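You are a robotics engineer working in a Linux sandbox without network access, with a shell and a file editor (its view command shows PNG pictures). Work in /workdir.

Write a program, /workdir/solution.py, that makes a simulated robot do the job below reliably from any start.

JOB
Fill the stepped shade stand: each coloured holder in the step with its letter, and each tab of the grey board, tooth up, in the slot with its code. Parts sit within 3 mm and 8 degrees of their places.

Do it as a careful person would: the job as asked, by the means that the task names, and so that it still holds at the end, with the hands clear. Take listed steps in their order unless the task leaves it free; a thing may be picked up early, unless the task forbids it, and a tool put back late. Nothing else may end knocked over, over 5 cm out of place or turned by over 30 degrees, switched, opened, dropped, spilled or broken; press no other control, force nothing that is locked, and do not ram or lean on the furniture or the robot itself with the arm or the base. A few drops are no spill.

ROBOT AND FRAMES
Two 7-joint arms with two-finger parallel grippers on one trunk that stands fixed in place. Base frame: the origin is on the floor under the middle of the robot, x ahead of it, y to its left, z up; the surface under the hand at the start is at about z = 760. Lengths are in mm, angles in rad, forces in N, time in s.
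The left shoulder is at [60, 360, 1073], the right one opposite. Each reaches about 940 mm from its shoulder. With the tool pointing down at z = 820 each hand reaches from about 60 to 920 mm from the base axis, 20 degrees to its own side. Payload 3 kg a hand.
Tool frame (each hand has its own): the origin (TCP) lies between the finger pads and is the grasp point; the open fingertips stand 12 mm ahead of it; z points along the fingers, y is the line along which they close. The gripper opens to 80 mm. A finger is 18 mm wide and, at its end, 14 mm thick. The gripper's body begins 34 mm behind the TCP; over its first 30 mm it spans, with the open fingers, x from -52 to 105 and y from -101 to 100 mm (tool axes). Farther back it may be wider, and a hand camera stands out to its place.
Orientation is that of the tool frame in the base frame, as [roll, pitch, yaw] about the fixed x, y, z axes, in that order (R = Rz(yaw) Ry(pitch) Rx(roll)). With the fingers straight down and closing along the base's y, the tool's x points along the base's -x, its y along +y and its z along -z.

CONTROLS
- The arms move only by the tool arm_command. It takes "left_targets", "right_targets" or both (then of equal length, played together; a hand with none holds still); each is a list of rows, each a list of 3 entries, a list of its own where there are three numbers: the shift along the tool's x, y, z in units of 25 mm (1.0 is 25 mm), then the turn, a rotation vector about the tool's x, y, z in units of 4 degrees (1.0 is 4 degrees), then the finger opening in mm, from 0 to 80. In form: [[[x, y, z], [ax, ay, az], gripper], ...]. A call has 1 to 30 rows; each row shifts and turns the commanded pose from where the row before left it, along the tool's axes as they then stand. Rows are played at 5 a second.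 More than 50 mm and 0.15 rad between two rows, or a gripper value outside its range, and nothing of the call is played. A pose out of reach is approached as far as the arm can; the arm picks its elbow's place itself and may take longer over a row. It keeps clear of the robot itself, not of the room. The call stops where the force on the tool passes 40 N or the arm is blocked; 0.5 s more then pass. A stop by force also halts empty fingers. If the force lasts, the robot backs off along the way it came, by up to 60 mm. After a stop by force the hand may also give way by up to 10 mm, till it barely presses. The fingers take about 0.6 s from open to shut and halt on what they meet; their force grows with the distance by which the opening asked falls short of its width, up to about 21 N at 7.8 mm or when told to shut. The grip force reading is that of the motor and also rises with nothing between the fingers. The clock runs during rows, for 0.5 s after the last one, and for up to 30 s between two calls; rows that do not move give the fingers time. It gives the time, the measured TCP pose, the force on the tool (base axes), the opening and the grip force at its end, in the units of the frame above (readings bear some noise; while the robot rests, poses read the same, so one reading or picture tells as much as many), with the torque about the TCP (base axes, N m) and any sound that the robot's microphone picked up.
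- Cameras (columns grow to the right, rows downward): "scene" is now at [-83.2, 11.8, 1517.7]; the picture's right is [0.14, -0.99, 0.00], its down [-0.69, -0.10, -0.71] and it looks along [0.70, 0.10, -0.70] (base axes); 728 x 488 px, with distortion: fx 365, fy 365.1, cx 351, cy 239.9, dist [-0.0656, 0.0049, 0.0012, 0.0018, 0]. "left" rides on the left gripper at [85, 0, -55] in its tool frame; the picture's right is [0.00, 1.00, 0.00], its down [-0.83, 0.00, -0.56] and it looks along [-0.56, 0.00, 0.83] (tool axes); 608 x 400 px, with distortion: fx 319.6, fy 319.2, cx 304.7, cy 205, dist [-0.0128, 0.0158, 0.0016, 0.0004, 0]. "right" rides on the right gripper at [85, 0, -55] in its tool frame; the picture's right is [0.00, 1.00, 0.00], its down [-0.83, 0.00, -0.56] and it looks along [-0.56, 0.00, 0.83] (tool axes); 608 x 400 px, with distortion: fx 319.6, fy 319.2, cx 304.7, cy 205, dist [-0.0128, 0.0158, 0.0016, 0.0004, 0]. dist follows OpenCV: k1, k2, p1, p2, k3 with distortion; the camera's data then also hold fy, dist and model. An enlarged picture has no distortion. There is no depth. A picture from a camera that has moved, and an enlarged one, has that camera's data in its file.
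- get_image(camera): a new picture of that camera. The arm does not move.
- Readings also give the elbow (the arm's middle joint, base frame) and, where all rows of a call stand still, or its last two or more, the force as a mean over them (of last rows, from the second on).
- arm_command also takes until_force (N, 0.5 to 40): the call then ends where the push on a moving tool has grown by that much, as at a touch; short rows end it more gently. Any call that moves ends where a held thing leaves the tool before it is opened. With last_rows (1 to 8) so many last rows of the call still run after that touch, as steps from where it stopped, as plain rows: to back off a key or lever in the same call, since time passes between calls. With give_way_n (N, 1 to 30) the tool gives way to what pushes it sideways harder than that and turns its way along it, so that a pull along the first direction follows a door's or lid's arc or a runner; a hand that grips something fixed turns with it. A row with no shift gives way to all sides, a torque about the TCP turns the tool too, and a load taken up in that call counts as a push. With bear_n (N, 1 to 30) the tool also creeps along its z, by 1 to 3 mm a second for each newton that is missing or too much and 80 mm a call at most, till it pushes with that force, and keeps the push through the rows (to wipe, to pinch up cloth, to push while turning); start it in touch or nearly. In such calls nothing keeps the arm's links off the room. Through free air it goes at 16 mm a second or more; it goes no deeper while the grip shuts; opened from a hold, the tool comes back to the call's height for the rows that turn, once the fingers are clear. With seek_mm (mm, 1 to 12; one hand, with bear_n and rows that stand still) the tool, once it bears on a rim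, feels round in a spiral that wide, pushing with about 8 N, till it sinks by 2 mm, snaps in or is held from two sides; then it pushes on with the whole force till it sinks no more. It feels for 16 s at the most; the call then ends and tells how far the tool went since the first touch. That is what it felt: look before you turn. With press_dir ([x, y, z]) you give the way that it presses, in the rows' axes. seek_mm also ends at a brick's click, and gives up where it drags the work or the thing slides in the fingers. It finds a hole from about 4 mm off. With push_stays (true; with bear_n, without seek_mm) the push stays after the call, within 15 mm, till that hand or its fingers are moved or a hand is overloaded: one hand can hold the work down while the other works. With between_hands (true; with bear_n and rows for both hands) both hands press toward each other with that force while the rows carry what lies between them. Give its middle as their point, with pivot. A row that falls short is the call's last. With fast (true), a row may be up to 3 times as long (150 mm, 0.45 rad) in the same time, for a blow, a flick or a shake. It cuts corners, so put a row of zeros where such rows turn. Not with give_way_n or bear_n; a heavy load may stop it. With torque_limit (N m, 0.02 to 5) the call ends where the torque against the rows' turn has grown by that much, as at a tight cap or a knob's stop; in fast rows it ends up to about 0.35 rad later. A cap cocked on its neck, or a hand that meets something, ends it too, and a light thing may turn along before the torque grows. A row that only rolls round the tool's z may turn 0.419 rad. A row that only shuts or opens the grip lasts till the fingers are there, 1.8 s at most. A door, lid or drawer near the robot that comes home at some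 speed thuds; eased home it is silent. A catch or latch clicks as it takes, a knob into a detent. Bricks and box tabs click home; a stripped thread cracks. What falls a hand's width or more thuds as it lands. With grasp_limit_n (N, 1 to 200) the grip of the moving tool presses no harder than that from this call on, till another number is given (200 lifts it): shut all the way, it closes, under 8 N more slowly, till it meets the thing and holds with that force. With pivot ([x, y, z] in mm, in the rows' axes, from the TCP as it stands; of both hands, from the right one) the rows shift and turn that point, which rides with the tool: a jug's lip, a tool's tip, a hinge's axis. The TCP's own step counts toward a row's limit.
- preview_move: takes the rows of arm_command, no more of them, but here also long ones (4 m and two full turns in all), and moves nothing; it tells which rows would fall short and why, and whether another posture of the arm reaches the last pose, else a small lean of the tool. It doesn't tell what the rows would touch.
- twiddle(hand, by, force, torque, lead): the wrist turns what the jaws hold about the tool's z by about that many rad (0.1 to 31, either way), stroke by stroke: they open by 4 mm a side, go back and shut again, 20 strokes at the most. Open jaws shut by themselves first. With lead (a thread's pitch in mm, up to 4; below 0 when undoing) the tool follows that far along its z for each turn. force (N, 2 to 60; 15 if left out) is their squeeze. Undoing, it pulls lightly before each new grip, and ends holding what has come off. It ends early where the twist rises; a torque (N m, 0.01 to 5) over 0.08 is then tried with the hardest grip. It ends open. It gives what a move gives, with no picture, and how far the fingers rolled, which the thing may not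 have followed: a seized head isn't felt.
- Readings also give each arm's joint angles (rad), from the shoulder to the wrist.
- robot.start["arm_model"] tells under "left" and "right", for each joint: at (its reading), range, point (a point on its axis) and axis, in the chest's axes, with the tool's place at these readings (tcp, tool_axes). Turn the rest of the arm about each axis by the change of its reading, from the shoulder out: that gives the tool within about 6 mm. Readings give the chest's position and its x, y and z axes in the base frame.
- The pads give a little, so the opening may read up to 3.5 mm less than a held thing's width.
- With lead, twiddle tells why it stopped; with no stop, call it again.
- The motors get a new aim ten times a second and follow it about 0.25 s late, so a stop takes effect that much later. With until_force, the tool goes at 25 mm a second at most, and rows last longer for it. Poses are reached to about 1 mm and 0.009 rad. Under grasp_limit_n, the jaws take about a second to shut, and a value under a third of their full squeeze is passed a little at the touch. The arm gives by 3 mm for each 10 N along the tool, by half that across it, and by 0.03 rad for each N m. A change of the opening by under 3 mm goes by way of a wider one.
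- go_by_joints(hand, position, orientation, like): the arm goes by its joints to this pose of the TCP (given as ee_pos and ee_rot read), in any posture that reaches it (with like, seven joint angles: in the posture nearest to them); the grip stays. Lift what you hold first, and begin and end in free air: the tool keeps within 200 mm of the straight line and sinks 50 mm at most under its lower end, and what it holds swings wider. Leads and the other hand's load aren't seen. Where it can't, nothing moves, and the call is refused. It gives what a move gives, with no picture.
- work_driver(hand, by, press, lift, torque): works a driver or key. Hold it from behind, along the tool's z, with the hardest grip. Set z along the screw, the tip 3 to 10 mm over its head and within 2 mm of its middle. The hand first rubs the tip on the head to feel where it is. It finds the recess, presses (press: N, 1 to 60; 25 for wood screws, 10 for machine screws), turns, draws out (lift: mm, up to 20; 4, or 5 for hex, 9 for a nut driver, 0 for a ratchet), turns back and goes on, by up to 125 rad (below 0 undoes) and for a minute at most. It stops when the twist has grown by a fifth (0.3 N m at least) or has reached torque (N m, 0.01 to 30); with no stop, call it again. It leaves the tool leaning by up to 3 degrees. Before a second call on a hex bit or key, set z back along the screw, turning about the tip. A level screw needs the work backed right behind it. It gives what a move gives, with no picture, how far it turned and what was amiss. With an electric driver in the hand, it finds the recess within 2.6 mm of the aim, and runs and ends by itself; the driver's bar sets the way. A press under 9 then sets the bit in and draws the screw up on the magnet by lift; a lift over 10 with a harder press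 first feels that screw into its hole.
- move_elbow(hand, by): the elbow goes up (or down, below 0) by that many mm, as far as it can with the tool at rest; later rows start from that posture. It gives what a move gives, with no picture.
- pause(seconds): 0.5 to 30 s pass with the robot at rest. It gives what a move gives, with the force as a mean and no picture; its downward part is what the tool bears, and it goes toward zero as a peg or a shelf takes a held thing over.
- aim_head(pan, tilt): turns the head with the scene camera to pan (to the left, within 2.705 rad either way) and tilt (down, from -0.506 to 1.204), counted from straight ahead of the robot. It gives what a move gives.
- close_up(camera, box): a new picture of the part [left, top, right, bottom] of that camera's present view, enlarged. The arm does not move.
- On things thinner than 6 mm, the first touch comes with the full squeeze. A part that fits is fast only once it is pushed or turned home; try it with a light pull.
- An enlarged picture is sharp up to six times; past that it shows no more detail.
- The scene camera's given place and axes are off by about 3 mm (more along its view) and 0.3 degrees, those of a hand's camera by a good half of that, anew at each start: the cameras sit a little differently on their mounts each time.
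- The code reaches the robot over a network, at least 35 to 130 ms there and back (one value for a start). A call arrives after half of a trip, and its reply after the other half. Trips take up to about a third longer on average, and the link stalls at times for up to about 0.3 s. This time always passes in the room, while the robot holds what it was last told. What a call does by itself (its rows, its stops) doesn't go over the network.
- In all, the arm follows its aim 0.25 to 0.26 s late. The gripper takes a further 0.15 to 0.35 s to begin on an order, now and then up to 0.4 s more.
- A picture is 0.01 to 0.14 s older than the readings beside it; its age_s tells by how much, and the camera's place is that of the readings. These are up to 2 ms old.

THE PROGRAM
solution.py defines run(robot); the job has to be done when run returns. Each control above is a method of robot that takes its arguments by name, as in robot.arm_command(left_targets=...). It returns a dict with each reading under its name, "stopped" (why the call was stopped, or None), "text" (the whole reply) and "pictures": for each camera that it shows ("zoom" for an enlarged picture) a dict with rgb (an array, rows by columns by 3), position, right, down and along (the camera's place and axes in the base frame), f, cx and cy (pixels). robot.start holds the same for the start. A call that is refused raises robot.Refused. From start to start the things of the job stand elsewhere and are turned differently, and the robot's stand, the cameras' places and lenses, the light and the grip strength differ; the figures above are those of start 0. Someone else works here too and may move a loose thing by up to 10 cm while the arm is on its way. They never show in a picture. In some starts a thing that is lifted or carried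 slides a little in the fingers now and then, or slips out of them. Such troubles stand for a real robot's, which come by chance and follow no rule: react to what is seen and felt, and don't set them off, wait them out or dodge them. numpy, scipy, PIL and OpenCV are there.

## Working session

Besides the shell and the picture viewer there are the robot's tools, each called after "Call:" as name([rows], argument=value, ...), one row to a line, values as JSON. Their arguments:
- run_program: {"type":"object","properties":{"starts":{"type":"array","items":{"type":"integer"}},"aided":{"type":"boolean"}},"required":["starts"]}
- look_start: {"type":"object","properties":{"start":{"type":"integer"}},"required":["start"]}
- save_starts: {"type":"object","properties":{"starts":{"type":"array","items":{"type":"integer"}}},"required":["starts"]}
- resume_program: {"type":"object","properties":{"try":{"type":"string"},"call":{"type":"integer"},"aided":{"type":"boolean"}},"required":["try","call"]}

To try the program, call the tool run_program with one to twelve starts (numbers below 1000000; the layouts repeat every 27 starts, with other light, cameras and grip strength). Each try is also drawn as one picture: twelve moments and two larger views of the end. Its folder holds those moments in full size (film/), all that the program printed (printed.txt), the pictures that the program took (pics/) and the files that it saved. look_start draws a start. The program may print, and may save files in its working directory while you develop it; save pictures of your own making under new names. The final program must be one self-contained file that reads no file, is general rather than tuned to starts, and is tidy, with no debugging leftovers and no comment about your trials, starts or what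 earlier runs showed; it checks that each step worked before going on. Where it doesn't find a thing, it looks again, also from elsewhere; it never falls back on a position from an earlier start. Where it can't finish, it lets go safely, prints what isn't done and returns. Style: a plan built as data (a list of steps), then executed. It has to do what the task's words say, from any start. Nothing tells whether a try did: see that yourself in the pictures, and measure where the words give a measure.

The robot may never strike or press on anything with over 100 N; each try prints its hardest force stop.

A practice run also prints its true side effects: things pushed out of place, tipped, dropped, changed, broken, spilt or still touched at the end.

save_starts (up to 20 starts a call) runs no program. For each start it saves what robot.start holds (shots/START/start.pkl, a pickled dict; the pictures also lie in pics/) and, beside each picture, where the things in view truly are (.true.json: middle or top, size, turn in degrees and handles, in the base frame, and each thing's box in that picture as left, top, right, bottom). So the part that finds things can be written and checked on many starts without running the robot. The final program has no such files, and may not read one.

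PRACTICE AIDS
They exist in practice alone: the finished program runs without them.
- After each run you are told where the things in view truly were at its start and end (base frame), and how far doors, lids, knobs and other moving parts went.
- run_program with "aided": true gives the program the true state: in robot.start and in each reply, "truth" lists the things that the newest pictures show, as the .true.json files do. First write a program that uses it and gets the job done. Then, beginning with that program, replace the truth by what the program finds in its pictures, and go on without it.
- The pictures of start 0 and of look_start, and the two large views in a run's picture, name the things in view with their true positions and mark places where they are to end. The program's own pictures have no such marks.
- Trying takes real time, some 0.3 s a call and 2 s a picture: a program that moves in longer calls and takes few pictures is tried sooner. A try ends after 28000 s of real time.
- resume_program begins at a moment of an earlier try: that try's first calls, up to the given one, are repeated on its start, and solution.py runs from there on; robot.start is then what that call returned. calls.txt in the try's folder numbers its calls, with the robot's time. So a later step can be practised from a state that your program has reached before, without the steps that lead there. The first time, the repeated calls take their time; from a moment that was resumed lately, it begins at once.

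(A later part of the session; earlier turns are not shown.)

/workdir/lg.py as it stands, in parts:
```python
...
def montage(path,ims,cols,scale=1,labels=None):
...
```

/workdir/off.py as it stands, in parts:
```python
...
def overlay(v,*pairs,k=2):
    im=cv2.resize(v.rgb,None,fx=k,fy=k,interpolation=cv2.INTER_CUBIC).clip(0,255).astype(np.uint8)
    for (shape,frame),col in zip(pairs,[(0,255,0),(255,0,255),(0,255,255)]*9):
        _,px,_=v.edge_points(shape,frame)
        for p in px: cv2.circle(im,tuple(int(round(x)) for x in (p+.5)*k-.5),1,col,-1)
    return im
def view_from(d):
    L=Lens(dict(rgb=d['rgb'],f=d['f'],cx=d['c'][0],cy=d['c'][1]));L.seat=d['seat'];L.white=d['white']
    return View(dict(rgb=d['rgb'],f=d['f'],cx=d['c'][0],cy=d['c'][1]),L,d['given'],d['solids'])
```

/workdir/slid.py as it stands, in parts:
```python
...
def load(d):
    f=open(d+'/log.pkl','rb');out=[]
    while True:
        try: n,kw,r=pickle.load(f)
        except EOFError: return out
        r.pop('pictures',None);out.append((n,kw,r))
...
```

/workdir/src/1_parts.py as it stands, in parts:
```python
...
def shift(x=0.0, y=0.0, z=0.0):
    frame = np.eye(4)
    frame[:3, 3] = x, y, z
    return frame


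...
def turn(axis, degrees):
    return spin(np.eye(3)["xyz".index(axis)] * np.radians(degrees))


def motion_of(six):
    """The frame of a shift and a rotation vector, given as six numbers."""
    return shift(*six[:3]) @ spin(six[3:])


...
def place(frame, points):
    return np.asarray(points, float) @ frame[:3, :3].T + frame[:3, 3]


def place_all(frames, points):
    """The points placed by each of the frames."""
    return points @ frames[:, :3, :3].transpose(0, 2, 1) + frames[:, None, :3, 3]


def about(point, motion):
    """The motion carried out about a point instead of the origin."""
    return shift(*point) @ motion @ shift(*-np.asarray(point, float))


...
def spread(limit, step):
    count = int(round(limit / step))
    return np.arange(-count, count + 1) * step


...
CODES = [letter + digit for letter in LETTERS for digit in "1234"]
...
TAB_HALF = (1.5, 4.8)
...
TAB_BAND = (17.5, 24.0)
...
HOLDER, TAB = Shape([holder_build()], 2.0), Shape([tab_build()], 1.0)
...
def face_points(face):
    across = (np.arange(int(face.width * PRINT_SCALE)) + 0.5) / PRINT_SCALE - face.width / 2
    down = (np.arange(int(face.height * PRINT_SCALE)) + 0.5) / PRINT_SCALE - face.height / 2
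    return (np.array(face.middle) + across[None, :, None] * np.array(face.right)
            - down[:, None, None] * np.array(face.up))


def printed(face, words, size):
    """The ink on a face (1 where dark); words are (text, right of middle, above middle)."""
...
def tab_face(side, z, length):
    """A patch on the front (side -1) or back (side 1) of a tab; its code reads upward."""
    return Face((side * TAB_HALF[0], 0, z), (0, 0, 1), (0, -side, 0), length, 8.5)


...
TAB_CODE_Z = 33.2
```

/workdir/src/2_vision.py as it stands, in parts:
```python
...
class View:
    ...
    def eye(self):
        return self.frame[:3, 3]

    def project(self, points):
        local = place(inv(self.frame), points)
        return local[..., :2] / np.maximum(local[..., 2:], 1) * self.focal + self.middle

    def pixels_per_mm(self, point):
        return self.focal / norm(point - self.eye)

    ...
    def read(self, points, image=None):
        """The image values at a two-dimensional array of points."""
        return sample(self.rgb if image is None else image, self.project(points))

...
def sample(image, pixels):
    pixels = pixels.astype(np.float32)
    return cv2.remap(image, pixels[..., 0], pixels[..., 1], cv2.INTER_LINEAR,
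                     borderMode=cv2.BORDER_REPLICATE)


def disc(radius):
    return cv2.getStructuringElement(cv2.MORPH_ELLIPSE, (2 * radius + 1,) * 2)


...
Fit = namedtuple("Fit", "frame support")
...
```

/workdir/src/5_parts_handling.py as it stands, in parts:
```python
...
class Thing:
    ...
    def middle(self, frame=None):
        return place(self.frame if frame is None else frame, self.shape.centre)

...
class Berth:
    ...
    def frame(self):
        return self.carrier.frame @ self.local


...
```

View /workdir/v/a.png

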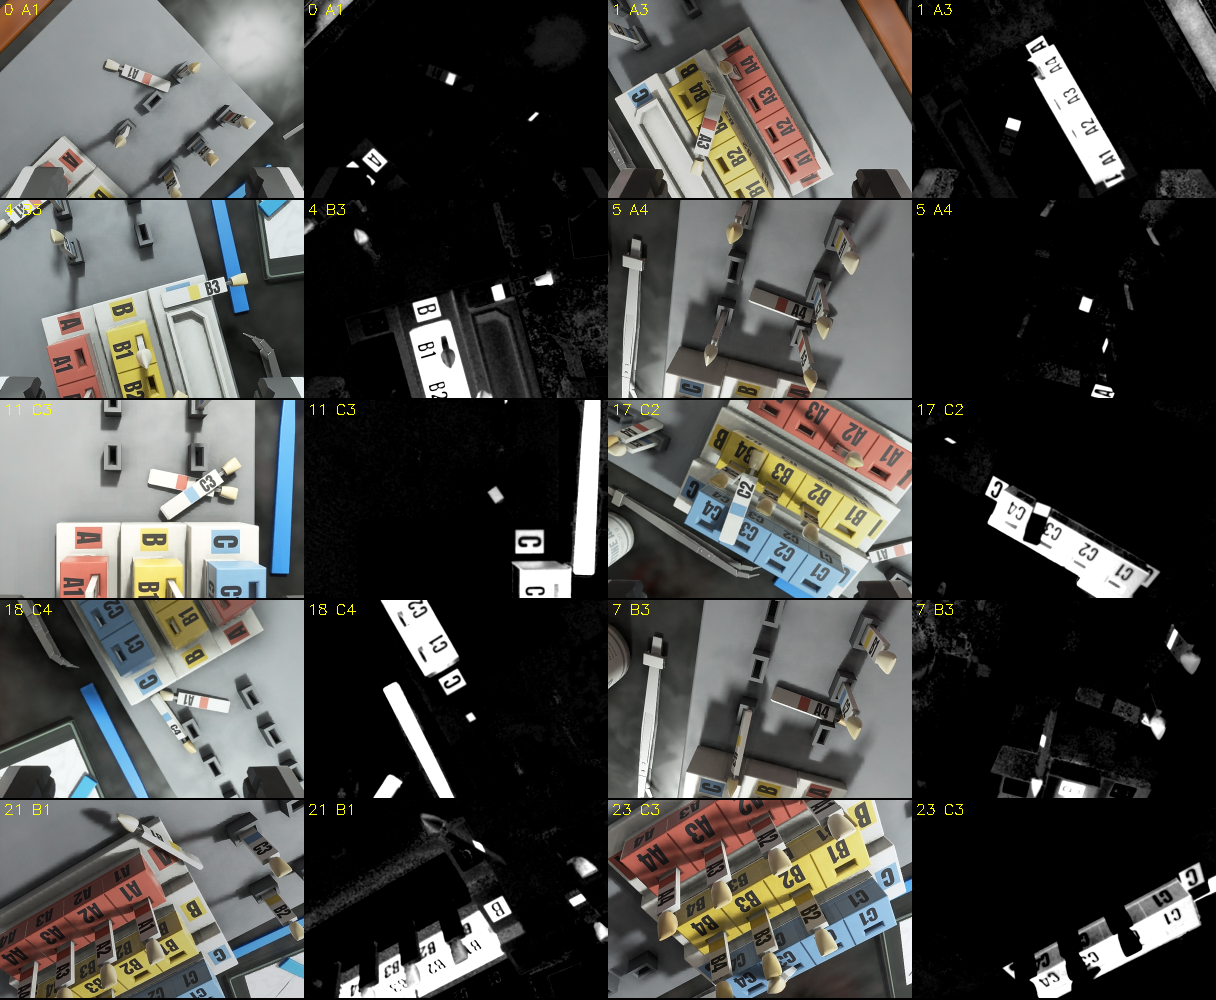

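```bash
cd /workdir && export OMP_NUM_THREADS=1 && cat > tabfind.py <<'E'
# ---------------------------------------------------------------------------- finding a fallen tab

BAND_TINTS = {"A": (0.8, -0.35, -0.45), "B": (0.5, 0.3, -0.8), "C": (-0.72, 0.05, 0.68)}
BAND_MIDDLE = np.array([-TAB_HALF[0], 0, np.mean(TAB_BAND)])
LABEL = tab_face(-1, 27.0, 28)._replace(height=8)
TAB_TURNS = np.array([turn("z", yaw) @ turn("y", 90 - pitch) @ turn("z", roll) @ shift(*-BAND_MIDDLE)
                      for pitch in (0, 25, -25, 50, 70, 90) for roll in spread(90, 30)
                      for yaw in range(0, 360, 10) if pitch < 90 or roll == 0])


class LabelFinder:
    """Looks in a view for a tab's label: its code, and the coloured band on grey next to that."""

    def __init__(self, code, view, spot):
        self.view, self.distance = view, norm(spot - view.eye)
        white = np.float32(view.lens.white / view.lens.white.mean())
        colour = np.log(cv2.GaussianBlur(view.rgb, (0, 0), 1) / white + 15)
        hue = colour - colour.mean(2, keepdims=True)
        toward = hue @ np.float32(BAND_TINTS[code[0]])
        self.tint = np.clip((toward - 2 * np.sqrt(abs((hue ** 2).sum(2) - toward ** 2))) / 0.15, 0, 1)
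        self.layers = np.dstack([cv2.GaussianBlur(view.rgb.mean(2), (0, 0), 0.35 * view.pixels_per_mm(spot)), self.tint])
        self.spots = face_points(LABEL)[1::3, 1::3].reshape(-1, 3)
        ink = cv2.GaussianBlur(printed(LABEL, [(code, TAB_CODE_Z - LABEL.middle[2], 0)], 8.6), (0, 0), 1.8)
        past_band = self.spots[:, 2] - BAND_MIDDLE[2]
        self.lettered, self.ink = past_band > 4.5, ink[1::3, 1::3].ravel()[past_band > 4.5]
        self.ink = (self.ink - self.ink.mean()) / norm(self.ink - self.ink.mean())
        self.banding = sum(sign * zone / zone.sum() for sign, zone in (
            (1, abs(past_band) < 2.5), (-0.5, past_band > 4.5), (-0.5, past_band < -4.5)))

    def matches(self, frames):
        """How well the view shows the label for each frame of the tab; 1 is best."""
        light, tint = np.moveaxis(sample(self.layers, self.view.project(place_all(frames, self.spots))), -1, 0)
        dark = light[:, self.lettered].mean(1, keepdims=True) - light[:, self.lettered]
        rays = self.view.eye - frames[:, :3, 3]
        turned_away = -(frames[:, :3, 0] * rays).sum(1) < 0.3 * norm(rays, axis=1)
        return (dark @ self.ink / (norm(dark, axis=1) + 20) - turned_away
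                - 0.6 * (1 - np.minimum(tint @ self.banding / 0.7, 1)))

    def bands(self, count=14):
        """Points that may be the band: coloured, with no colour on two opposite sides."""
        scale = self.view.focal / self.distance
        tint, angles = cv2.GaussianBlur(self.tint, (0, 0), 1.2 * scale), np.arange(8) * np.pi / 8
        merit = tint - np.min([np.maximum(*(ndimage.shift(tint, way * step, order=0) for way in (1, -1)))
                               for step in 7 * scale * np.c_[np.sin(angles), np.cos(angles)]], 0)
        peaks = np.argwhere((merit > 0.2) & (merit == ndimage.maximum_filter(merit, int(7 * scale))))
        pixels = peaks[np.argsort(-merit[tuple(peaks.T)])[:count], ::-1]
        rays = np.c_[(pixels - self.view.middle) / self.view.focal, np.ones(len(pixels))]
        return place(self.view.frame, rays * self.distance / norm(rays, axis=1, keepdims=True))

    def slid(self, frames, slides):
        """The frames, each moved along the line of sight by each of the distances."""
        ray = place(frames[0], BAND_MIDDLE) - self.view.eye
        return np.concatenate([shift(*slide * ray / norm(ray)) @ frames for slide in slides])

    def guess(self):
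        """The best match and the frames that give about as good a one; their distance is vague."""
        guesses = [climb([self], self.slid(shift(*band) @ TAB_TURNS, (-35, 0))) for band in self.bands()]
        return max(guesses, key=lambda guess: guess[0], default=(0.0, None))


def climb(finders, frames, rounds=7):
    """The best match that nudging the frames leads to, and the best few frames."""
    random = np.random.default_rng(0)
    for k in range(rounds):
        merit = np.mean([finder.matches(frames) for finder in finders], 0)
        best = frames[np.argsort(-merit)[:8]]
        steps = random.normal(size=(50, 6)) * (0.8, 0.8, 0.8, 0.07, 0.07, 0.14) * 0.8 ** k
        nudges = np.array([about(LABEL.middle, motion_of(step)) for step in steps] + [np.eye(4)])
        frames = np.concatenate([(best[:, None] @ nudges).reshape(-1, 4, 4), finders[0].slid(best, (-8, -3, 3, 8))])
    return merit.max(), best
E
cat > t57.py <<'E'
exec(open('off.py').read());exec(open('tabfind.py').read())
C=pickle.load(open('exp/drops.pkl','rb'));ims=[];lab=[];out={}
for i,c in enumerate(C):
    T=np.array([t['centre'] for t in c['truth'] if t['name']=='sample tab']);spot=np.r_[c['spot'][:2],780];s='';best=(0,)
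    for k,d in enumerate(c['views']):
        v=view_from(d);t=time.time();m,G=LabelFinder(c['code'],v,spot).guess();out[i,k]=(m,G)
        if G is None: s+=' | -           ';continue
        ray=place(G[0],TAB.centre)-v.eye;ray/=norm(ray);off=norm(np.cross(T-v.eye,ray),axis=1)
        s+=f' | {m:.2f} t{off.argmin():<2}{off.min():3.0f}'
        if m>best[0]: best=(m,v,G[0],k)
    print(i,c['code'],s,round(time.time()-t,1),flush=True);ims.append(overlay(best[1],(TAB,best[2]),k=1));lab.append(f"{i} {c['code']} v{best[3]} {best[0]:.2f}")
pickle.dump(out,open('exp/guess.pkl','wb'));lg.montage('v/a.png',ims,5,.45,lab)
E
timeout 570 python3 t57.py
```

```text
0 A1  | 0.93 t0   2 | 0.94 t0   1 | 0.94 t0   1 | 0.91 t0   2 | 0.89 t0   3 3.3
1 A3  | 0.93 t2   1 | 0.94 t2   1 | 0.93 t2   2 | 0.93 t2   1 | 0.91 t2   2 5.1
2 B4  | 0.79 t6   1 | 0.81 t11 15 | 0.32 t0 119 | 0.77 t11  4 | 0.81 t6   2 3.7
3 B2  | 0.81 t2   8 | 0.82 t3  21 | 0.79 t4   2 | 0.76 t4   8 | 0.80 t2  16 6.4
4 B3  | 0.96 t6   1 | 0.96 t6   1 | 0.96 t6   1 | 0.96 t6   1 | 0.96 t6   1 6.3
5 A4  | 0.88 t3   1 | 0.91 t3   1 | 0.80 t2   2 | 0.88 t3   2 | 0.88 t3   1 4.4
6 A2  | 0.93 t1   1 | 0.93 t1   1 | 0.90 t1   1 | 0.89 t1   1 | 0.69 t10 32 1.9
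7 B3  | 0.82 t3  17 | 0.86 t4   3 | 0.30 t2  48 | 0.78 t9  15 | 0.90 t6   3 5.3
8 B1  | 0.78 t10 10 | 0.88 t5  28 | 0.69 t10  5 | 0.79 t4  11 | 0.79 t6  22 4.7
9 C1  | 0.34 t11 87 | 0.75 t4  24 | 0.80 t10  3 | 0.75 t6  34 | 0.94 t8   1 5.4
10 C2  | 0.73 t7  28 | 0.93 t9   3 | 0.71 t7  26 | 0.70 t6  20 | 0.90 t9   2 5.3
11 C3  | 0.75 t4  45 | 0.85 t11  1 | 0.93 t10  0 | 0.76 t8  17 | 0.96 t10  1 4.3
12 A4  | 0.75 t2  58 | 0.90 t3   2 | 0.35 t2  80 | 0.67 t2  26 | 0.81 t2   1 1.8
13 A1  | 0.83 t0   1 | 0.79 t1   3 | 0.74 t0  11 | 0.74 t0   1 | 0.87 t0   1 4.6
14 A3  | 0.76 t2   1 | 0.73 t3  15 | 0.73 t2  35 | 0.87 t3   2 | 0.73 t2   4 5.7
15 B1  | 0.68 t9  12 | 0.93 t4   0 | 0.71 t9   7 | 0.71 t9  10 | 0.94 t4   2 6.6
16 B2  | 0.79 t5   6 | 0.78 t5  23 | 0.80 t5   3 | 0.83 t5  19 | 0.80 t5  13 6.5
17 C2  | 0.89 t9   1 | 0.87 t9   1 | 0.79 t0  55 | 0.77 t9   2 | 0.71 t9   6 6.5
18 C4  | 0.93 t11  1 | 0.74 t11 41 | 0.94 t11  1 | 0.89 t11  3 | 0.94 t11  0 5.7
19 A3  | 0.71 t3  21 | 0.73 t10 48 | 0.70 t10 38 | 0.76 t2  17 | 0.75 t3  21 6.5
20 C1  | 0.58 t3  64 | 0.92 t8   1 | 0.69 t3  62 | -            | 0.93 t8   1 6.6
21 B1  | 0.80 t4   2 | 0.84 t5  17 | 0.75 t10  5 | 0.79 t1   7 | 0.78 t5  10 5.4
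```

View /workdir/v/a.png

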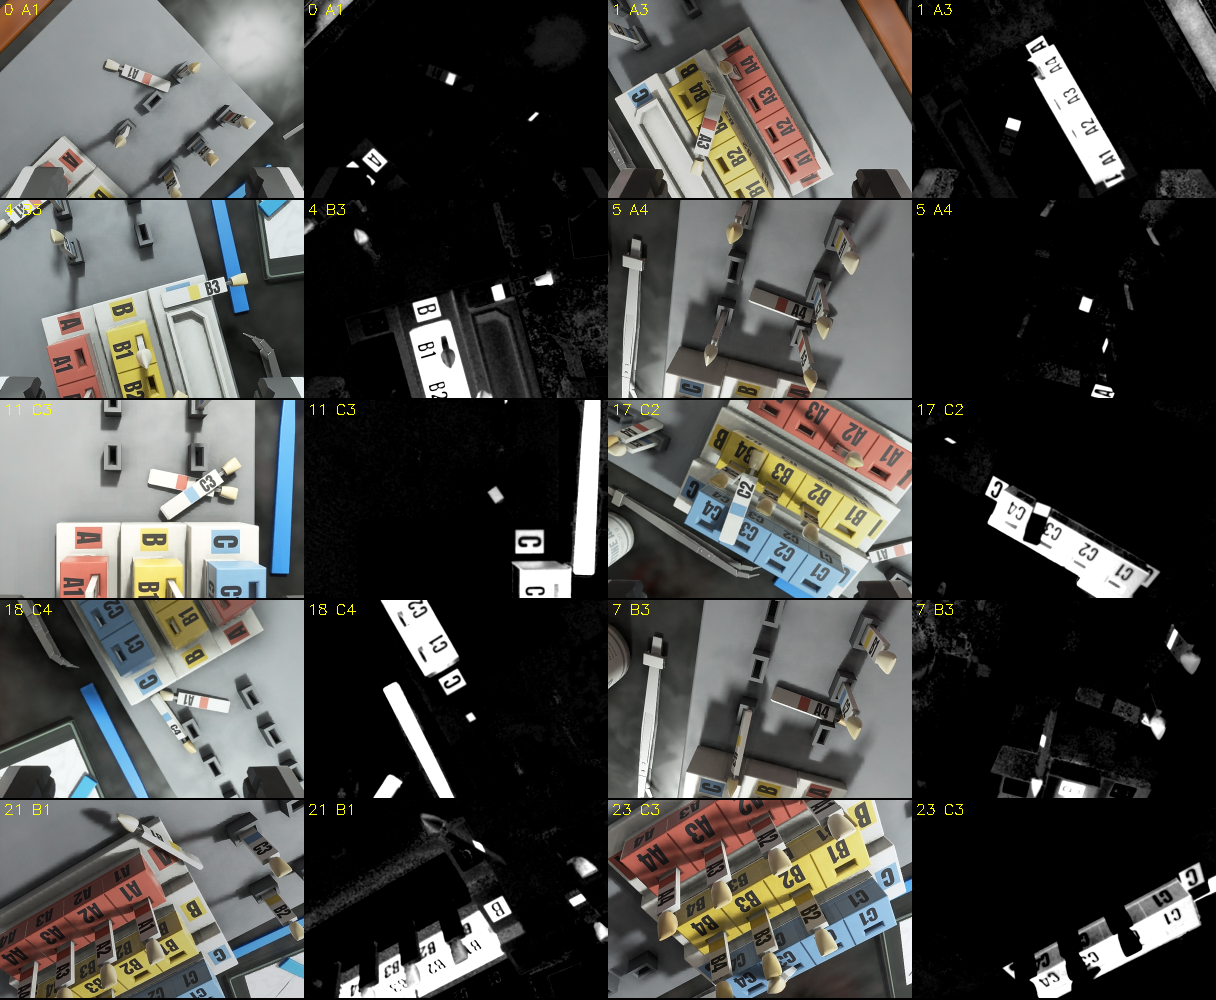

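```bash
cd /workdir && export OMP_NUM_THREADS=1 && cat > tabfind.py <<'E'
# ---------------------------------------------------------------------------- finding a fallen tab

BAND_TINTS = {"A": (0.8, -0.35, -0.45), "B": (0.5, 0.3, -0.8), "C": (-0.72, 0.05, 0.68)}
BAND_MIDDLE = np.array([-TAB_HALF[0], 0, np.mean(TAB_BAND)])
TAB_TURNS = np.array([turn("z", yaw) @ turn("y", 90 - pitch) @ turn("z", roll) @ shift(*-BAND_MIDDLE)
                      for pitch in (0, 25, -25, 50, 70, 90) for roll in spread(90, 30)
                      for yaw in range(0, 360, 10) if pitch < 90 or roll == 0])
CODE_FACE = tab_face(-1, TAB_CODE_Z, 15)._replace(height=9)
CODE_SPOTS = face_points(CODE_FACE)[1::3, 1::3].reshape(-1, 3)
BAND_SPOTS = np.array([BAND_MIDDLE + (0, y, z + dz) for z in (0, -7.5, 7.5) for y in (-3, 0, 3) for dz in (-2, 0, 2)])
CODE_INK = {code: cv2.GaussianBlur(printed(CODE_FACE, [(code, 0, 0)], 8.6), (0, 0), 1.8)[1::3, 1::3].ravel()
            for code in CODES}
ANY_CODE = np.linalg.qr(np.c_[np.ones(len(CODE_SPOTS)), CODE_SPOTS[:, 1:], np.mean(list(CODE_INK.values()), 0)])[0]


def tint(view, letter):
    """How strongly each pixel leans toward the colour that goes with a letter, from 0 to 1."""
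    white = np.float32(view.lens.white / view.lens.white.mean())
    hue = np.log(cv2.GaussianBlur(view.rgb, (0, 0), 1) / white + 15)
    hue -= hue.mean(2, keepdims=True)
    toward = hue @ np.float32(BAND_TINTS[letter])
    return np.clip((toward - 2 * np.sqrt(abs((hue ** 2).sum(2) - toward ** 2))) / 0.15, 0, 1)


class LabelFinder:
    """Looks in a view for a tab's label: its code, and the coloured band on grey next to that."""

    def __init__(self, code, view, spot):
        self.view, self.distance, self.ink = view, norm(spot - view.eye), CODE_INK[code]
        self.dark = -cv2.GaussianBlur(view.rgb.mean(2), (0, 0), 0.3 * view.pixels_per_mm(spot))
        self.tint = tint(view, code[0])

    def matches(self, frames):
        """How well the view shows the label for each frame of the tab; 1 is best.

        Half of the score is for what sets the code apart from any other code.
        """
        rays = self.view.eye - frames[:, :3, 3]
        tints = self.view.read(place_all(frames, BAND_SPOTS), self.tint).reshape(len(frames), 3, -1).mean(2)
        score = 0.6 * (np.minimum((tints[:, 0] - tints[:, 1:].max(1)) / 0.6, 1) - 1)
        score -= -(frames[:, :3, 0] * rays).sum(1) < 0.35 * norm(rays, axis=1)
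        dark = self.view.read(place_all(frames, CODE_SPOTS), self.dark)
        for common in (ANY_CODE[:, :3], ANY_CODE):
            seen, ink = (shades - shades @ common @ common.T for shades in (dark, self.ink))
            score += 0.5 * seen @ ink / (norm(ink) * (norm(seen, axis=1) + 10))
        return score

    def bands(self, count=14):
        """Points that may be the band: coloured, with no colour on two opposite sides."""
        scale = self.view.focal / self.distance
        tints, angles = cv2.GaussianBlur(self.tint, (0, 0), 1.2 * scale), np.arange(8) * np.pi / 8
        merit = tints - np.min([np.maximum(np.roll(tints, step, (0, 1)), np.roll(tints, -step, (0, 1)))
                                for step in np.int32(7 * scale * np.c_[np.sin(angles), np.cos(angles)])], 0)
        peaks = np.argwhere((merit > 0.2) & (merit == cv2.dilate(merit, disc(int(3.5 * scale)))))
        pixels = peaks[np.argsort(-merit[tuple(peaks.T)])[:count], ::-1]
        rays = np.c_[(pixels - self.view.middle) / self.view.focal, np.ones(len(pixels))]
        return place(self.view.frame, rays * self.distance / norm(rays, axis=1, keepdims=True))

    def slid(self, frames, slides):
        """The frames, each moved along the line of sight by each of the distances."""
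        ray = place(frames[0], BAND_MIDDLE) - self.view.eye
        return np.concatenate([shift(*slide * ray / norm(ray)) @ frames for slide in slides])

    def guess(self):
        """The best fit of the label; its distance from the camera is vague."""
        facing_turns = TAB_TURNS[TAB_TURNS[:, :3, 0] @ self.view.frame[:3, 2] > 0.1]
        fits = [climb([self], self.slid(shift(*band) @ facing_turns, (-40, -5))) for band in self.bands()]
        return max(fits, key=lambda fit: fit.support, default=Fit(None, 0.0))


@functools.lru_cache
def small_moves(round_number):
    steps = np.random.default_rng(round_number).normal(size=(40, 6)) * (0.8, 0.8, 0.8, 0.07, 0.07, 0.14)
    return np.array([np.eye(4)] + [about(CODE_FACE.middle, motion_of(step * 0.8 ** round_number)) for step in steps])


def climb(finders, frames, rounds=9):
    """The best fit of a label that small moves from the frames lead to."""
    for round_number in range(rounds):
        merit = np.mean([finder.matches(frames) for finder in finders], 0)
        best = frames[np.argsort(-merit)[:8]]
        if merit.max() < min(0.1 + 0.12 * round_number, 0.6):
            break
        moved = (best[:, None] @ small_moves(round_number)).reshape(-1, 4, 4)
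        frames = np.concatenate([moved, finders[0].slid(best, (-8, -3, 3, 8))])
    return Fit(best[0], merit.max())
E
cat > t57.py <<'E'
exec(open('off.py').read());exec(open('tabfind.py').read())
C=pickle.load(open('exp/drops.pkl','rb'));ims=[];lab=[];out={}
for i,c in enumerate(C):
    T=np.array([t['centre'] for t in c['truth'] if t['name']=='sample tab']);spot=np.r_[c['spot'][:2],780];s='';best=(-1,)
    for k,d in enumerate(c['views']):
        v=view_from(d);t=time.time();G,m=LabelFinder(c['code'],v,spot).guess();out[i,k]=(m,G)
        if G is None: s+=' | -         ';continue
        ray=place(G,TAB.centre)-v.eye;ray/=norm(ray);off=norm(np.cross(T-v.eye,ray),axis=1)
        s+=f' | {m:.2f} t{off.argmin():<2}{off.min():3.0f}'
        if m>best[0]: best=(m,v,G,k)
    print(i,c['code'],s,round(time.time()-t,1),flush=True);ims.append(overlay(best[1],(TAB,best[2]),k=1));lab.append(f"{i} {c['code']} v{best[3]} {best[0]:.2f}")
pickle.dump(out,open('exp/guess.pkl','wb'));lg.montage('v/a.png',ims,5,.45,lab)
E
timeout 570 python3 t57.py
```

```text
0 A1  | 0.89 t0   1 | 0.90 t0   0 | 0.86 t0   2 | 0.86 t0   2 | 0.82 t0   3 0.9
1 A3  | 0.80 t2   1 | 0.83 t2   1 | 0.78 t2   2 | 0.84 t2   1 | 0.82 t2   2 1.2
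2 B4  | 0.50 t11  3 | 0.56 t6   1 | 0.53 t6  10 | 0.68 t7   3 | 0.45 t7   4 0.8
3 B2  | 0.53 t4  67 | 0.52 t4  38 | 0.51 t4   2 | 0.51 t3  50 | 0.54 t2  16 1.3
4 B3  | 0.92 t6   0 | 0.92 t6   1 | 0.92 t6   1 | 0.91 t6   1 | 0.85 t6   1 1.3
5 A4  | 0.80 t3   1 | 0.80 t3   1 | 0.65 t2   2 | 0.78 t3   0 | 0.79 t3   1 1.1
6 A2  | 0.86 t1   1 | 0.85 t1   1 | 0.46 t0  31 | 0.79 t1   3 | 0.47 t0  26 0.4
7 B3  | 0.49 t6  30 | 0.60 t6  26 | 0.46 t6   7 | 0.49 t6  25 | 0.84 t6   1 1.2
8 B1  | 0.67 t4   3 | 0.67 t0  28 | 0.64 t4   7 | 0.61 t11 13 | 0.64 t4  15 1.6
9 C1  | 0.54 t1  52 | 0.43 t4  32 | 0.49 t8  46 | 0.92 t8   1 | 0.92 t8   1 1.3
10 C2  | 0.49 t7  26 | 0.90 t9   3 | 0.47 t7  34 | 0.49 t8  33 | 0.87 t9   2 1.2
11 C3  | 0.89 t10  0 | 0.69 t11  1 | 0.87 t10  2 | 0.55 t8  26 | 0.92 t10  0 1.3
12 A4  | 0.51 t2  48 | 0.79 t3   2 | 0.59 t2   3 | 0.49 t2  30 | 0.67 t2   2 0.8
13 A1  | 0.83 t0   1 | 0.64 t1  11 | 0.82 t0   2 | 0.83 t0   1 | 0.88 t0   1 1.3
14 A3  | 0.77 t2   1 | 0.78 t2   1 | 0.53 t2   2 | 0.55 t2  51 | 0.45 t2  19 1.1
15 B1  | 0.49 t9  13 | 0.51 t4  13 | 0.64 t8  24 | 0.63 t8  18 | 0.93 t4   1 1.0
16 B2  | 0.56 t6  11 | 0.53 t0  17 | 0.56 t5   2 | 0.57 t5  22 | 0.59 t1   9 1.7
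17 C2  | 0.86 t9   1 | 0.83 t9   1 | 0.47 t9   1 | 0.58 t8   4 | 0.50 t0  11 1.2
18 C4  | 0.85 t11  1 | 0.48 t5  21 | 0.86 t11  1 | 0.72 t11  4 | 0.85 t11  0 1.6
19 A3  | 0.44 t3   2 | 0.49 t3   4 | 0.46 t2   9 | 0.41 t3  42 | 0.54 t3  21 1.9
20 C1  | 0.45 t3  76 | 0.91 t8   1 | 0.43 t3  57 | -          | 0.93 t8   2 1.7
21 B1  | 0.66 t0  46 | 0.66 t0  31 | 0.63 t4   6 | 0.70 t1   6 | 0.70 t6   5 1.7
22 C2  | 0.51 t7  29 | 0.64 t8   2 | 0.45 t7  31 | 0.50 t7  35 | 0.89 t9   0 0.9
23 C3  | 0.45 t10  6 | 0.44 t7  13 | 0.41 t5  89 | 0.47 t10  8 | 0.44 t10 87 1.5
```

```bash
cd /workdir; ls; wc -l src/*; cat build.py; cat src/1_parts.py
```

```text
ba.py
build.py
cam005.npy
cam007.npy
dev.py
ed.py
exp
f1.txt
f2.txt
fake.py
g1.py
g2.py
g3.py
g4.py
geo.py
heights.npy
hm.py
hull.py
lg.py
lib0.py
mg.py
mont.py
off.py
p.py
pics
replay.py
runs
shots
slid.py
solution.py
src
src_013b
src_016
src_018
st.py
start0
t1.py
t10.py
t11.py
t12.py
t13.py
t14.py
t15.py
t16.py
t17.py
t18.py
t19.py
t2.py
t20.py
t21.py
t22.py
t23.py
t24.py
t25.py
t26.py
t27.py
t28.py
t29.py
t3.py
t30.py
t31.py
t32.py
t33.py
t34.py
t35.py
t36.py
t37.py
t38.py
t39.py
t4.py
t40.py
t41.py
t42.py
t43.py
t44.py
t45.py
t46.py
t47.py
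t48.py
t49.py
t5.py
t50.py
t51.py
t52.py
t53.py
t54.py
t55.py
t56.py
t57.py
t58.py
t6.py
t7.py
t8.py
t9.py
tab.py
tabfind.py
tr.py
v
  306 src/1_parts.py
  531 src/2_vision.py
  173 src/3_arms.py
  145 src/4_planning.py
  154 src/5_parts_handling.py
  693 src/6_job.py
 2002 total
import sys,glob,re,pickle,numpy as np
mode=sys.argv[1]
parts=sorted(glob.glob('src/[0-9]*.py'))
text=''.join(open(p).read() for p in parts)
for extra in sys.argv[2:]: text+='\n\n'+open(extra).read()
if mode=='dev':
    st=pickle.load(open('shots/0/start.pkl','rb'))
    base={k:st[k] for k in ('arm_model','chest position','chest axes')}
    text+='\n_BASE=%r\n'%pickle.dumps(base)+open('dev.py').read()
else:
    text=''.join(l for l in text.splitlines(True) if not re.match(r'\s*note\(',l)).rstrip()+'\n'
open('solution.py','w').write(text)
print(len(text.splitlines()),'lines')
"""Fill the stepped shade stand: three holders into their steps, twelve tabs into their slots.

Parts are found by fitting their known shapes to camera pictures. Every grasp is chosen
against a model of the arms and a map of what stands on the desk. Lengths are in mm; a
"frame" is a 4x4 pose, in the base frame unless its name says otherwise.
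"""
import contextlib
import copy
import functools
import itertools
from collections import namedtuple

import cv2
import numpy as np
from numpy.linalg import inv, norm
from scipy import ndimage
from scipy.optimize import differential_evolution, least_squares, linear_sum_assignment
from scipy.sparse.csgraph import dijkstra
from scipy.spatial import KDTree
from scipy.spatial.transform import Rotation


class Trouble(Exception):
    """A step did not work out; looking again and retrying may help."""


# ---------------------------------------------------------------------------- frames

def shift(x=0.0, y=0.0, z=0.0):
    frame = np.eye(4)
    frame[:3, 3] = x, y, z
    return frame


def spin(vector):
    """The frame turned by a rotation vector in radians."""
    frame = np.eye(4)
    frame[:3, :3] = cv2.Rodrigues(np.asarray(vector, float))[0]
    return frame


def turn(axis, degrees):
    return spin(np.eye(3)["xyz".index(axis)] * np.radians(degrees))


def motion_of(six):
    """The frame of a shift and a rotation vector, given as six numbers."""
    return shift(*six[:3]) @ spin(six[3:])


def frame_of(position, axes):
    frame = shift(*position)
    frame[:3, :3] = Rotation.from_matrix(np.transpose(axes)).as_matrix()
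    return frame


def rotation_of(frame):
    return Rotation.from_matrix(frame[:3, :3]).as_rotvec()


def place(frame, points):
    return np.asarray(points, float) @ frame[:3, :3].T + frame[:3, 3]


def place_all(frames, points):
    """The points placed by each of the frames."""
    return points @ frames[:, :3, :3].transpose(0, 2, 1) + frames[:, None, :3, 3]


def about(point, motion):
    """The motion carried out about a point instead of the origin."""
    return shift(*point) @ motion @ shift(*-np.asarray(point, float))


def raised(frame, height):
    return shift(z=height) @ frame


def gap(a, b):
    """Distance and angle in degrees between two frames."""
    return norm(a[:3, 3] - b[:3, 3]), np.degrees(norm(rotation_of(inv(a) @ b)))


def blend(a, b, share):
    return shift(*share * (b - a)[:3, 3]) @ a @ spin(share * rotation_of(inv(a) @ b))


def heading(vector):
    return np.degrees(np.arctan2(vector[1], vector[0]))


def spread(limit, step):
    count = int(round(limit / step))
    return np.arange(-count, count + 1) * step


def batches(items, size):
    return [items[first:first + size] for first in range(0, len(items), size)]


DOWN = turn("y", 180)


# ---------------------------------------------------------------------------- the parts

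def loop(corners):
    return list(zip(corners, corners[1:] + corners[:1]))


def outline(x0, x1, y0, y1, z):
    return loop([(x0, y0, z), (x1, y0, z), (x1, y1, z), (x0, y1, z)])


def keyed_outline(x, half_x, half_y, cut, z):
    """A rectangle with its two rear corners cut off."""
    side = [(x - half_x, half_y), (x + half_x - cut, half_y), (x + half_x, half_y - cut)]
    return loop([(a, b, z) for a, b in side] + [(a, -b, z) for a, b in side[::-1]])


def uprights(half_x, half_y, z0, z1, x=0.0, y=0.0):
    return [((x + a, y + b, z0), (x + a, y + b, z1))
            for a in (-half_x, half_x) for b in (-half_y, half_y)]


def block(half_x, half_y, z0, z1, x=0.0, y=0.0):
    return (x - half_x, y - half_y, z0), (x + half_x, y + half_y, z1)


def corners_of(box):
    return np.array(list(itertools.product(*np.transpose(box))))


def skin(box, spacing):
    """Points all over the surface of a box."""
    ticks = [np.linspace(a, b, int(np.ceil((b - a) / spacing)) + 1) for a, b in zip(*box)]
    points = np.stack(np.meshgrid(*ticks), -1).reshape(-1, 3)
    return points[((points == box[0]) | (points == box[1])).any(1)]


class Shape:
    """A rigid part: solid boxes, and points along the edges that show in a picture."""

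    def __init__(self, builds, spacing):
        boxes, edges = (sum(lists, []) for lists in zip(*builds))
        self.boxes = np.array(boxes, float)
        self.centre = (self.boxes[:, 0].min(0) + self.boxes[:, 1].max(0)) / 2
        self.corners = np.vstack([corners_of(box) for box in self.boxes])
        self.skin = np.vstack([skin(box, 2 * spacing) for box in self.boxes])
        points, tangents = [], []
        for start, end in np.array(edges, float):
            length = norm(end - start)
            count = max(2, int(length / spacing))
            margin = min(0.2, 1.0 / length)
            share = margin + (1 - 2 * margin) * (np.arange(count) + 0.5) / count
            points.append(start + share[:, None] * (end - start))
            tangents.append(np.tile((end - start) / length, (count, 1)))
        self.points, self.tangents = np.vstack(points), np.vstack(tangents)

    def joined(self, other, offset):
        """This shape with the boxes and edges of another one, set at an offset."""
        both = copy.copy(self)
        both.boxes = np.vstack([self.boxes, other.boxes + offset])
        both.points = np.vstack([self.points, other.points[::2] + offset])
        both.tangents = np.vstack([self.tangents, other.tangents[::2]])
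        return both


DESK_Z = 760.0
LETTERS = "ABC"
CODES = [letter + digit for letter in LETTERS for digit in "1234"]

# Board frame: the middle of its top; x runs up the steps, y along them to the left.
# The stand's frame is the same as long as nobody has shifted it on the board.
BOARD_HALF = (100.0, 205.0)
BOARD_THICKNESS = 6.0
STEPS = [(-6.0, 10.0), (32.0, 21.0), (70.0, 32.0)]
LETTER_PATCH_Y = 59.5
SOCKETS = [(x, side * y) for side in (1, -1) for x in (8.0, 60.0) for y in (108.0, 142.0, 176.0)]
SOCKET_DEPTH = 12.0
POCKET_DEPTH = 6.0

# Holder frame: the middle of its sole; x runs from the codes to the slots, slot 1 lies at +y.
HOLDER_HEIGHT = 24.0
SLOT_X = 6.1
SLOT_Y = {"1": 37.5, "2": 12.5, "3": -12.5, "4": -37.5}
SLOT_DEPTH = 14.0

# Tab frame: the middle of its lower end; x runs through the flat handle, z up to the tooth.
TAB_HALF = (1.5, 4.8)
TAB_SHOULDER = 42.0
TAB_LENGTH = 57.0
TAB_BAND = (17.5, 24.0)


def board_build():
    boxes, edges = [block(*BOARD_HALF, -BOARD_THICKNESS, 0)], []
    for x, y in SOCKETS:
        boxes.append(block(5, 8.1, 0, SOCKET_DEPTH, x, y))
        edges += outline(x - 5, x + 5, y - 8.1, y + 8.1, SOCKET_DEPTH)
        edges += uprights(5, 8.1, 0, SOCKET_DEPTH, x, y)
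    return boxes, edges


def stand_build():
    boxes, edges = [], []
    for x, z in STEPS:
        boxes += [block(19, 68, 0, z, x), block(8.3, 50.3, z, z + 6, x - 4),
                  block(12.3, 42.3, z, z + 6, x)]
        edges += outline(x - 19, x + 19, -68, 68, z) + keyed_outline(x, 12.3, 50.3, 8, z + 6.2)
        for y in (-LETTER_PATCH_Y, LETTER_PATCH_Y):
            edges += outline(x - 8, x + 8, y - 6.5, y + 6.5, z)
    return boxes, edges


def holder_build():
    boxes = [block(12, 50, 6, 24), block(5.4, 46.4, 0, 6, -3), block(8.4, 40.4, 0, 6)]
    edges = outline(-12, 12, -50, 50, 24) + outline(-12, 12, -50, 50, 6) + uprights(12, 50, 6, 24)
    edges += keyed_outline(0, 8.4, 46.4, 6, 0)
    edges += [((-12, y, 24), (12, y, 24)) for y in (-25, 0, 25)]
    for y in SLOT_Y.values():
        edges += outline(SLOT_X - 2.1, SLOT_X + 2.1, y - 5.4, y + 5.4, 23.8)
    return boxes, edges


def tab_build():
    x, y = TAB_HALF
    boxes = [block(x, y, 0, TAB_SHOULDER), block(3.3, 3.6, 46, 52), block(1.5, 4.3, 52, TAB_LENGTH)]
    edges = uprights(x, y, 0, TAB_SHOULDER) + outline(-x, x, -y, y, 0)
    edges += outline(-x, x, -y, y, TAB_SHOULDER)
    edges += [((side, -y, z), (side, y, z)) for side in (-x, x) for z in TAB_BAND]
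    return boxes, edges


BOARD, STAND = Shape([board_build()], 1.5), Shape([stand_build()], 3.0)
BOARD_WITH_STAND = Shape([board_build(), stand_build()], 3.0)
HOLDER, TAB = Shape([holder_build()], 2.0), Shape([tab_build()], 1.0)

# The printed characters as pen strokes, 10 units high: (width, strokes).
GLYPHS = {
    "A": (5.2, [[(1, .9), (2.2, 9.1), (3, 9.1), (4.2, .9)], [(1.3, 2.7), (3.9, 2.7)]]),
    "B": (5.0, [[(1, 5.4), (2.5, 5.4), (4, 4.4), (4, 1.8), (3.2, .9), (1, .9), (1, 9.1), (3, 9.1),
                 (3.8, 8.2), (3.8, 6.4), (2.5, 5.4)]]),
    "C": (4.9, [[(3.9, 7.2), (3.9, 8.3), (3.3, 9.1), (1.7, 9.1), (1, 8.3), (1, 1.7), (1.7, .9),
                 (3.3, .9), (3.9, 1.7), (3.9, 3.2)]]),
    "1": (3.4, [[(2.4, .9), (2.4, 9.1), (.8, 8)]]),
    "2": (5.0, [[(1, 7.2), (1, 8.2), (1.7, 9.1), (3.3, 9.1), (4, 8.2), (4, 6.8), (1.1, 2.5),
                 (1.1, .9), (4.1, .9)]]),
    "3": (5.0, [[(1, 7.4), (1, 8.3), (1.7, 9.1), (3.2, 9.1), (3.9, 8.2), (3.9, 6.4), (2.6, 5.4),
                 (4, 4.4), (4, 1.8), (3.3, .9), (1.7, .9), (1, 1.8), (1, 3.2)]]),
    "4": (5.4, [[(3.7, .9), (3.7, 9.1), (2.8, 9.1), (.9, 2.6), (4.6, 2.6)]]),
}
PRINT_SCALE = 4

# A flat patch on a part: its middle, its reading directions and its size.
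Face = namedtuple("Face", "middle right up width height")


def face_points(face):
    across = (np.arange(int(face.width * PRINT_SCALE)) + 0.5) / PRINT_SCALE - face.width / 2
    down = (np.arange(int(face.height * PRINT_SCALE)) + 0.5) / PRINT_SCALE - face.height / 2
    return (np.array(face.middle) + across[None, :, None] * np.array(face.right)
            - down[:, None, None] * np.array(face.up))


def printed(face, words, size):
    """The ink on a face (1 where dark); words are (text, right of middle, above middle)."""
    fine = 4 * PRINT_SCALE
    ink = np.zeros((int(face.height * fine), int(face.width * fine)), np.uint8)
    unit = size / 10
    for text, right, up in words:
        left = right - unit * (sum(GLYPHS[c][0] + 0.7 for c in text) - 0.7) / 2
        for width, strokes in (GLYPHS[c] for c in text):
            for stroke in strokes:
                xy = np.array(stroke) * unit + (left, up - size / 2)
                pixels = (xy * (1, -1) + (face.width / 2, face.height / 2)) * fine
                cv2.polylines(ink, [pixels.astype(np.int32)], False, 255, int(1.9 * unit * fine))
            left += unit * (width + 0.7)
    shape = (int(face.width * PRINT_SCALE), int(face.height * PRINT_SCALE))
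    return cv2.resize(ink, shape, interpolation=cv2.INTER_AREA).astype(np.float32) / 255


def holder_faces(letter):
    """The four long faces of a holder, each with its ink."""
    top = Face((0, 0, 24), (0, -1, 0), (1, 0, 0), 96, 22)
    front = Face((-12, 0, 15), (0, -1, 0), (0, 0, 1), 96, 15)
    back = Face((12, 0, 15), (0, 1, 0), (0, 0, 1), 96, 15)
    sole = Face((0, 0, 0), (0, 1, 0), (1, 0, 0), 78, 14)
    top_ink = printed(top, [(letter + d, -y, -5.0) for d, y in SLOT_Y.items()], 10)
    spots = face_points(top)
    for y in SLOT_Y.values():
        top_ink[(abs(spots[..., 0] - SLOT_X) < 2.1) & (abs(spots[..., 1] - y) < 5.4)] = 1
    front_ink = printed(front, [(letter + d, -y, 0.8) for d, y in SLOT_Y.items()], 10)
    return [(top, top_ink), (front, front_ink), (back, printed(back, [], 10)),
            (sole, printed(sole, [], 10))]


def tab_face(side, z, length):
    """A patch on the front (side -1) or back (side 1) of a tab; its code reads upward."""
    return Face((side * TAB_HALF[0], 0, z), (0, 0, 1), (0, -side, 0), length, 8.5)


HOLDER_FACES = {letter: holder_faces(letter) for letter in LETTERS}
TAB_INK = {code: printed(tab_face(-1, 0, 12), [(code, 0, 0)], 8.6) for code in CODES}
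TAB_CODE_Z = 33.2
```

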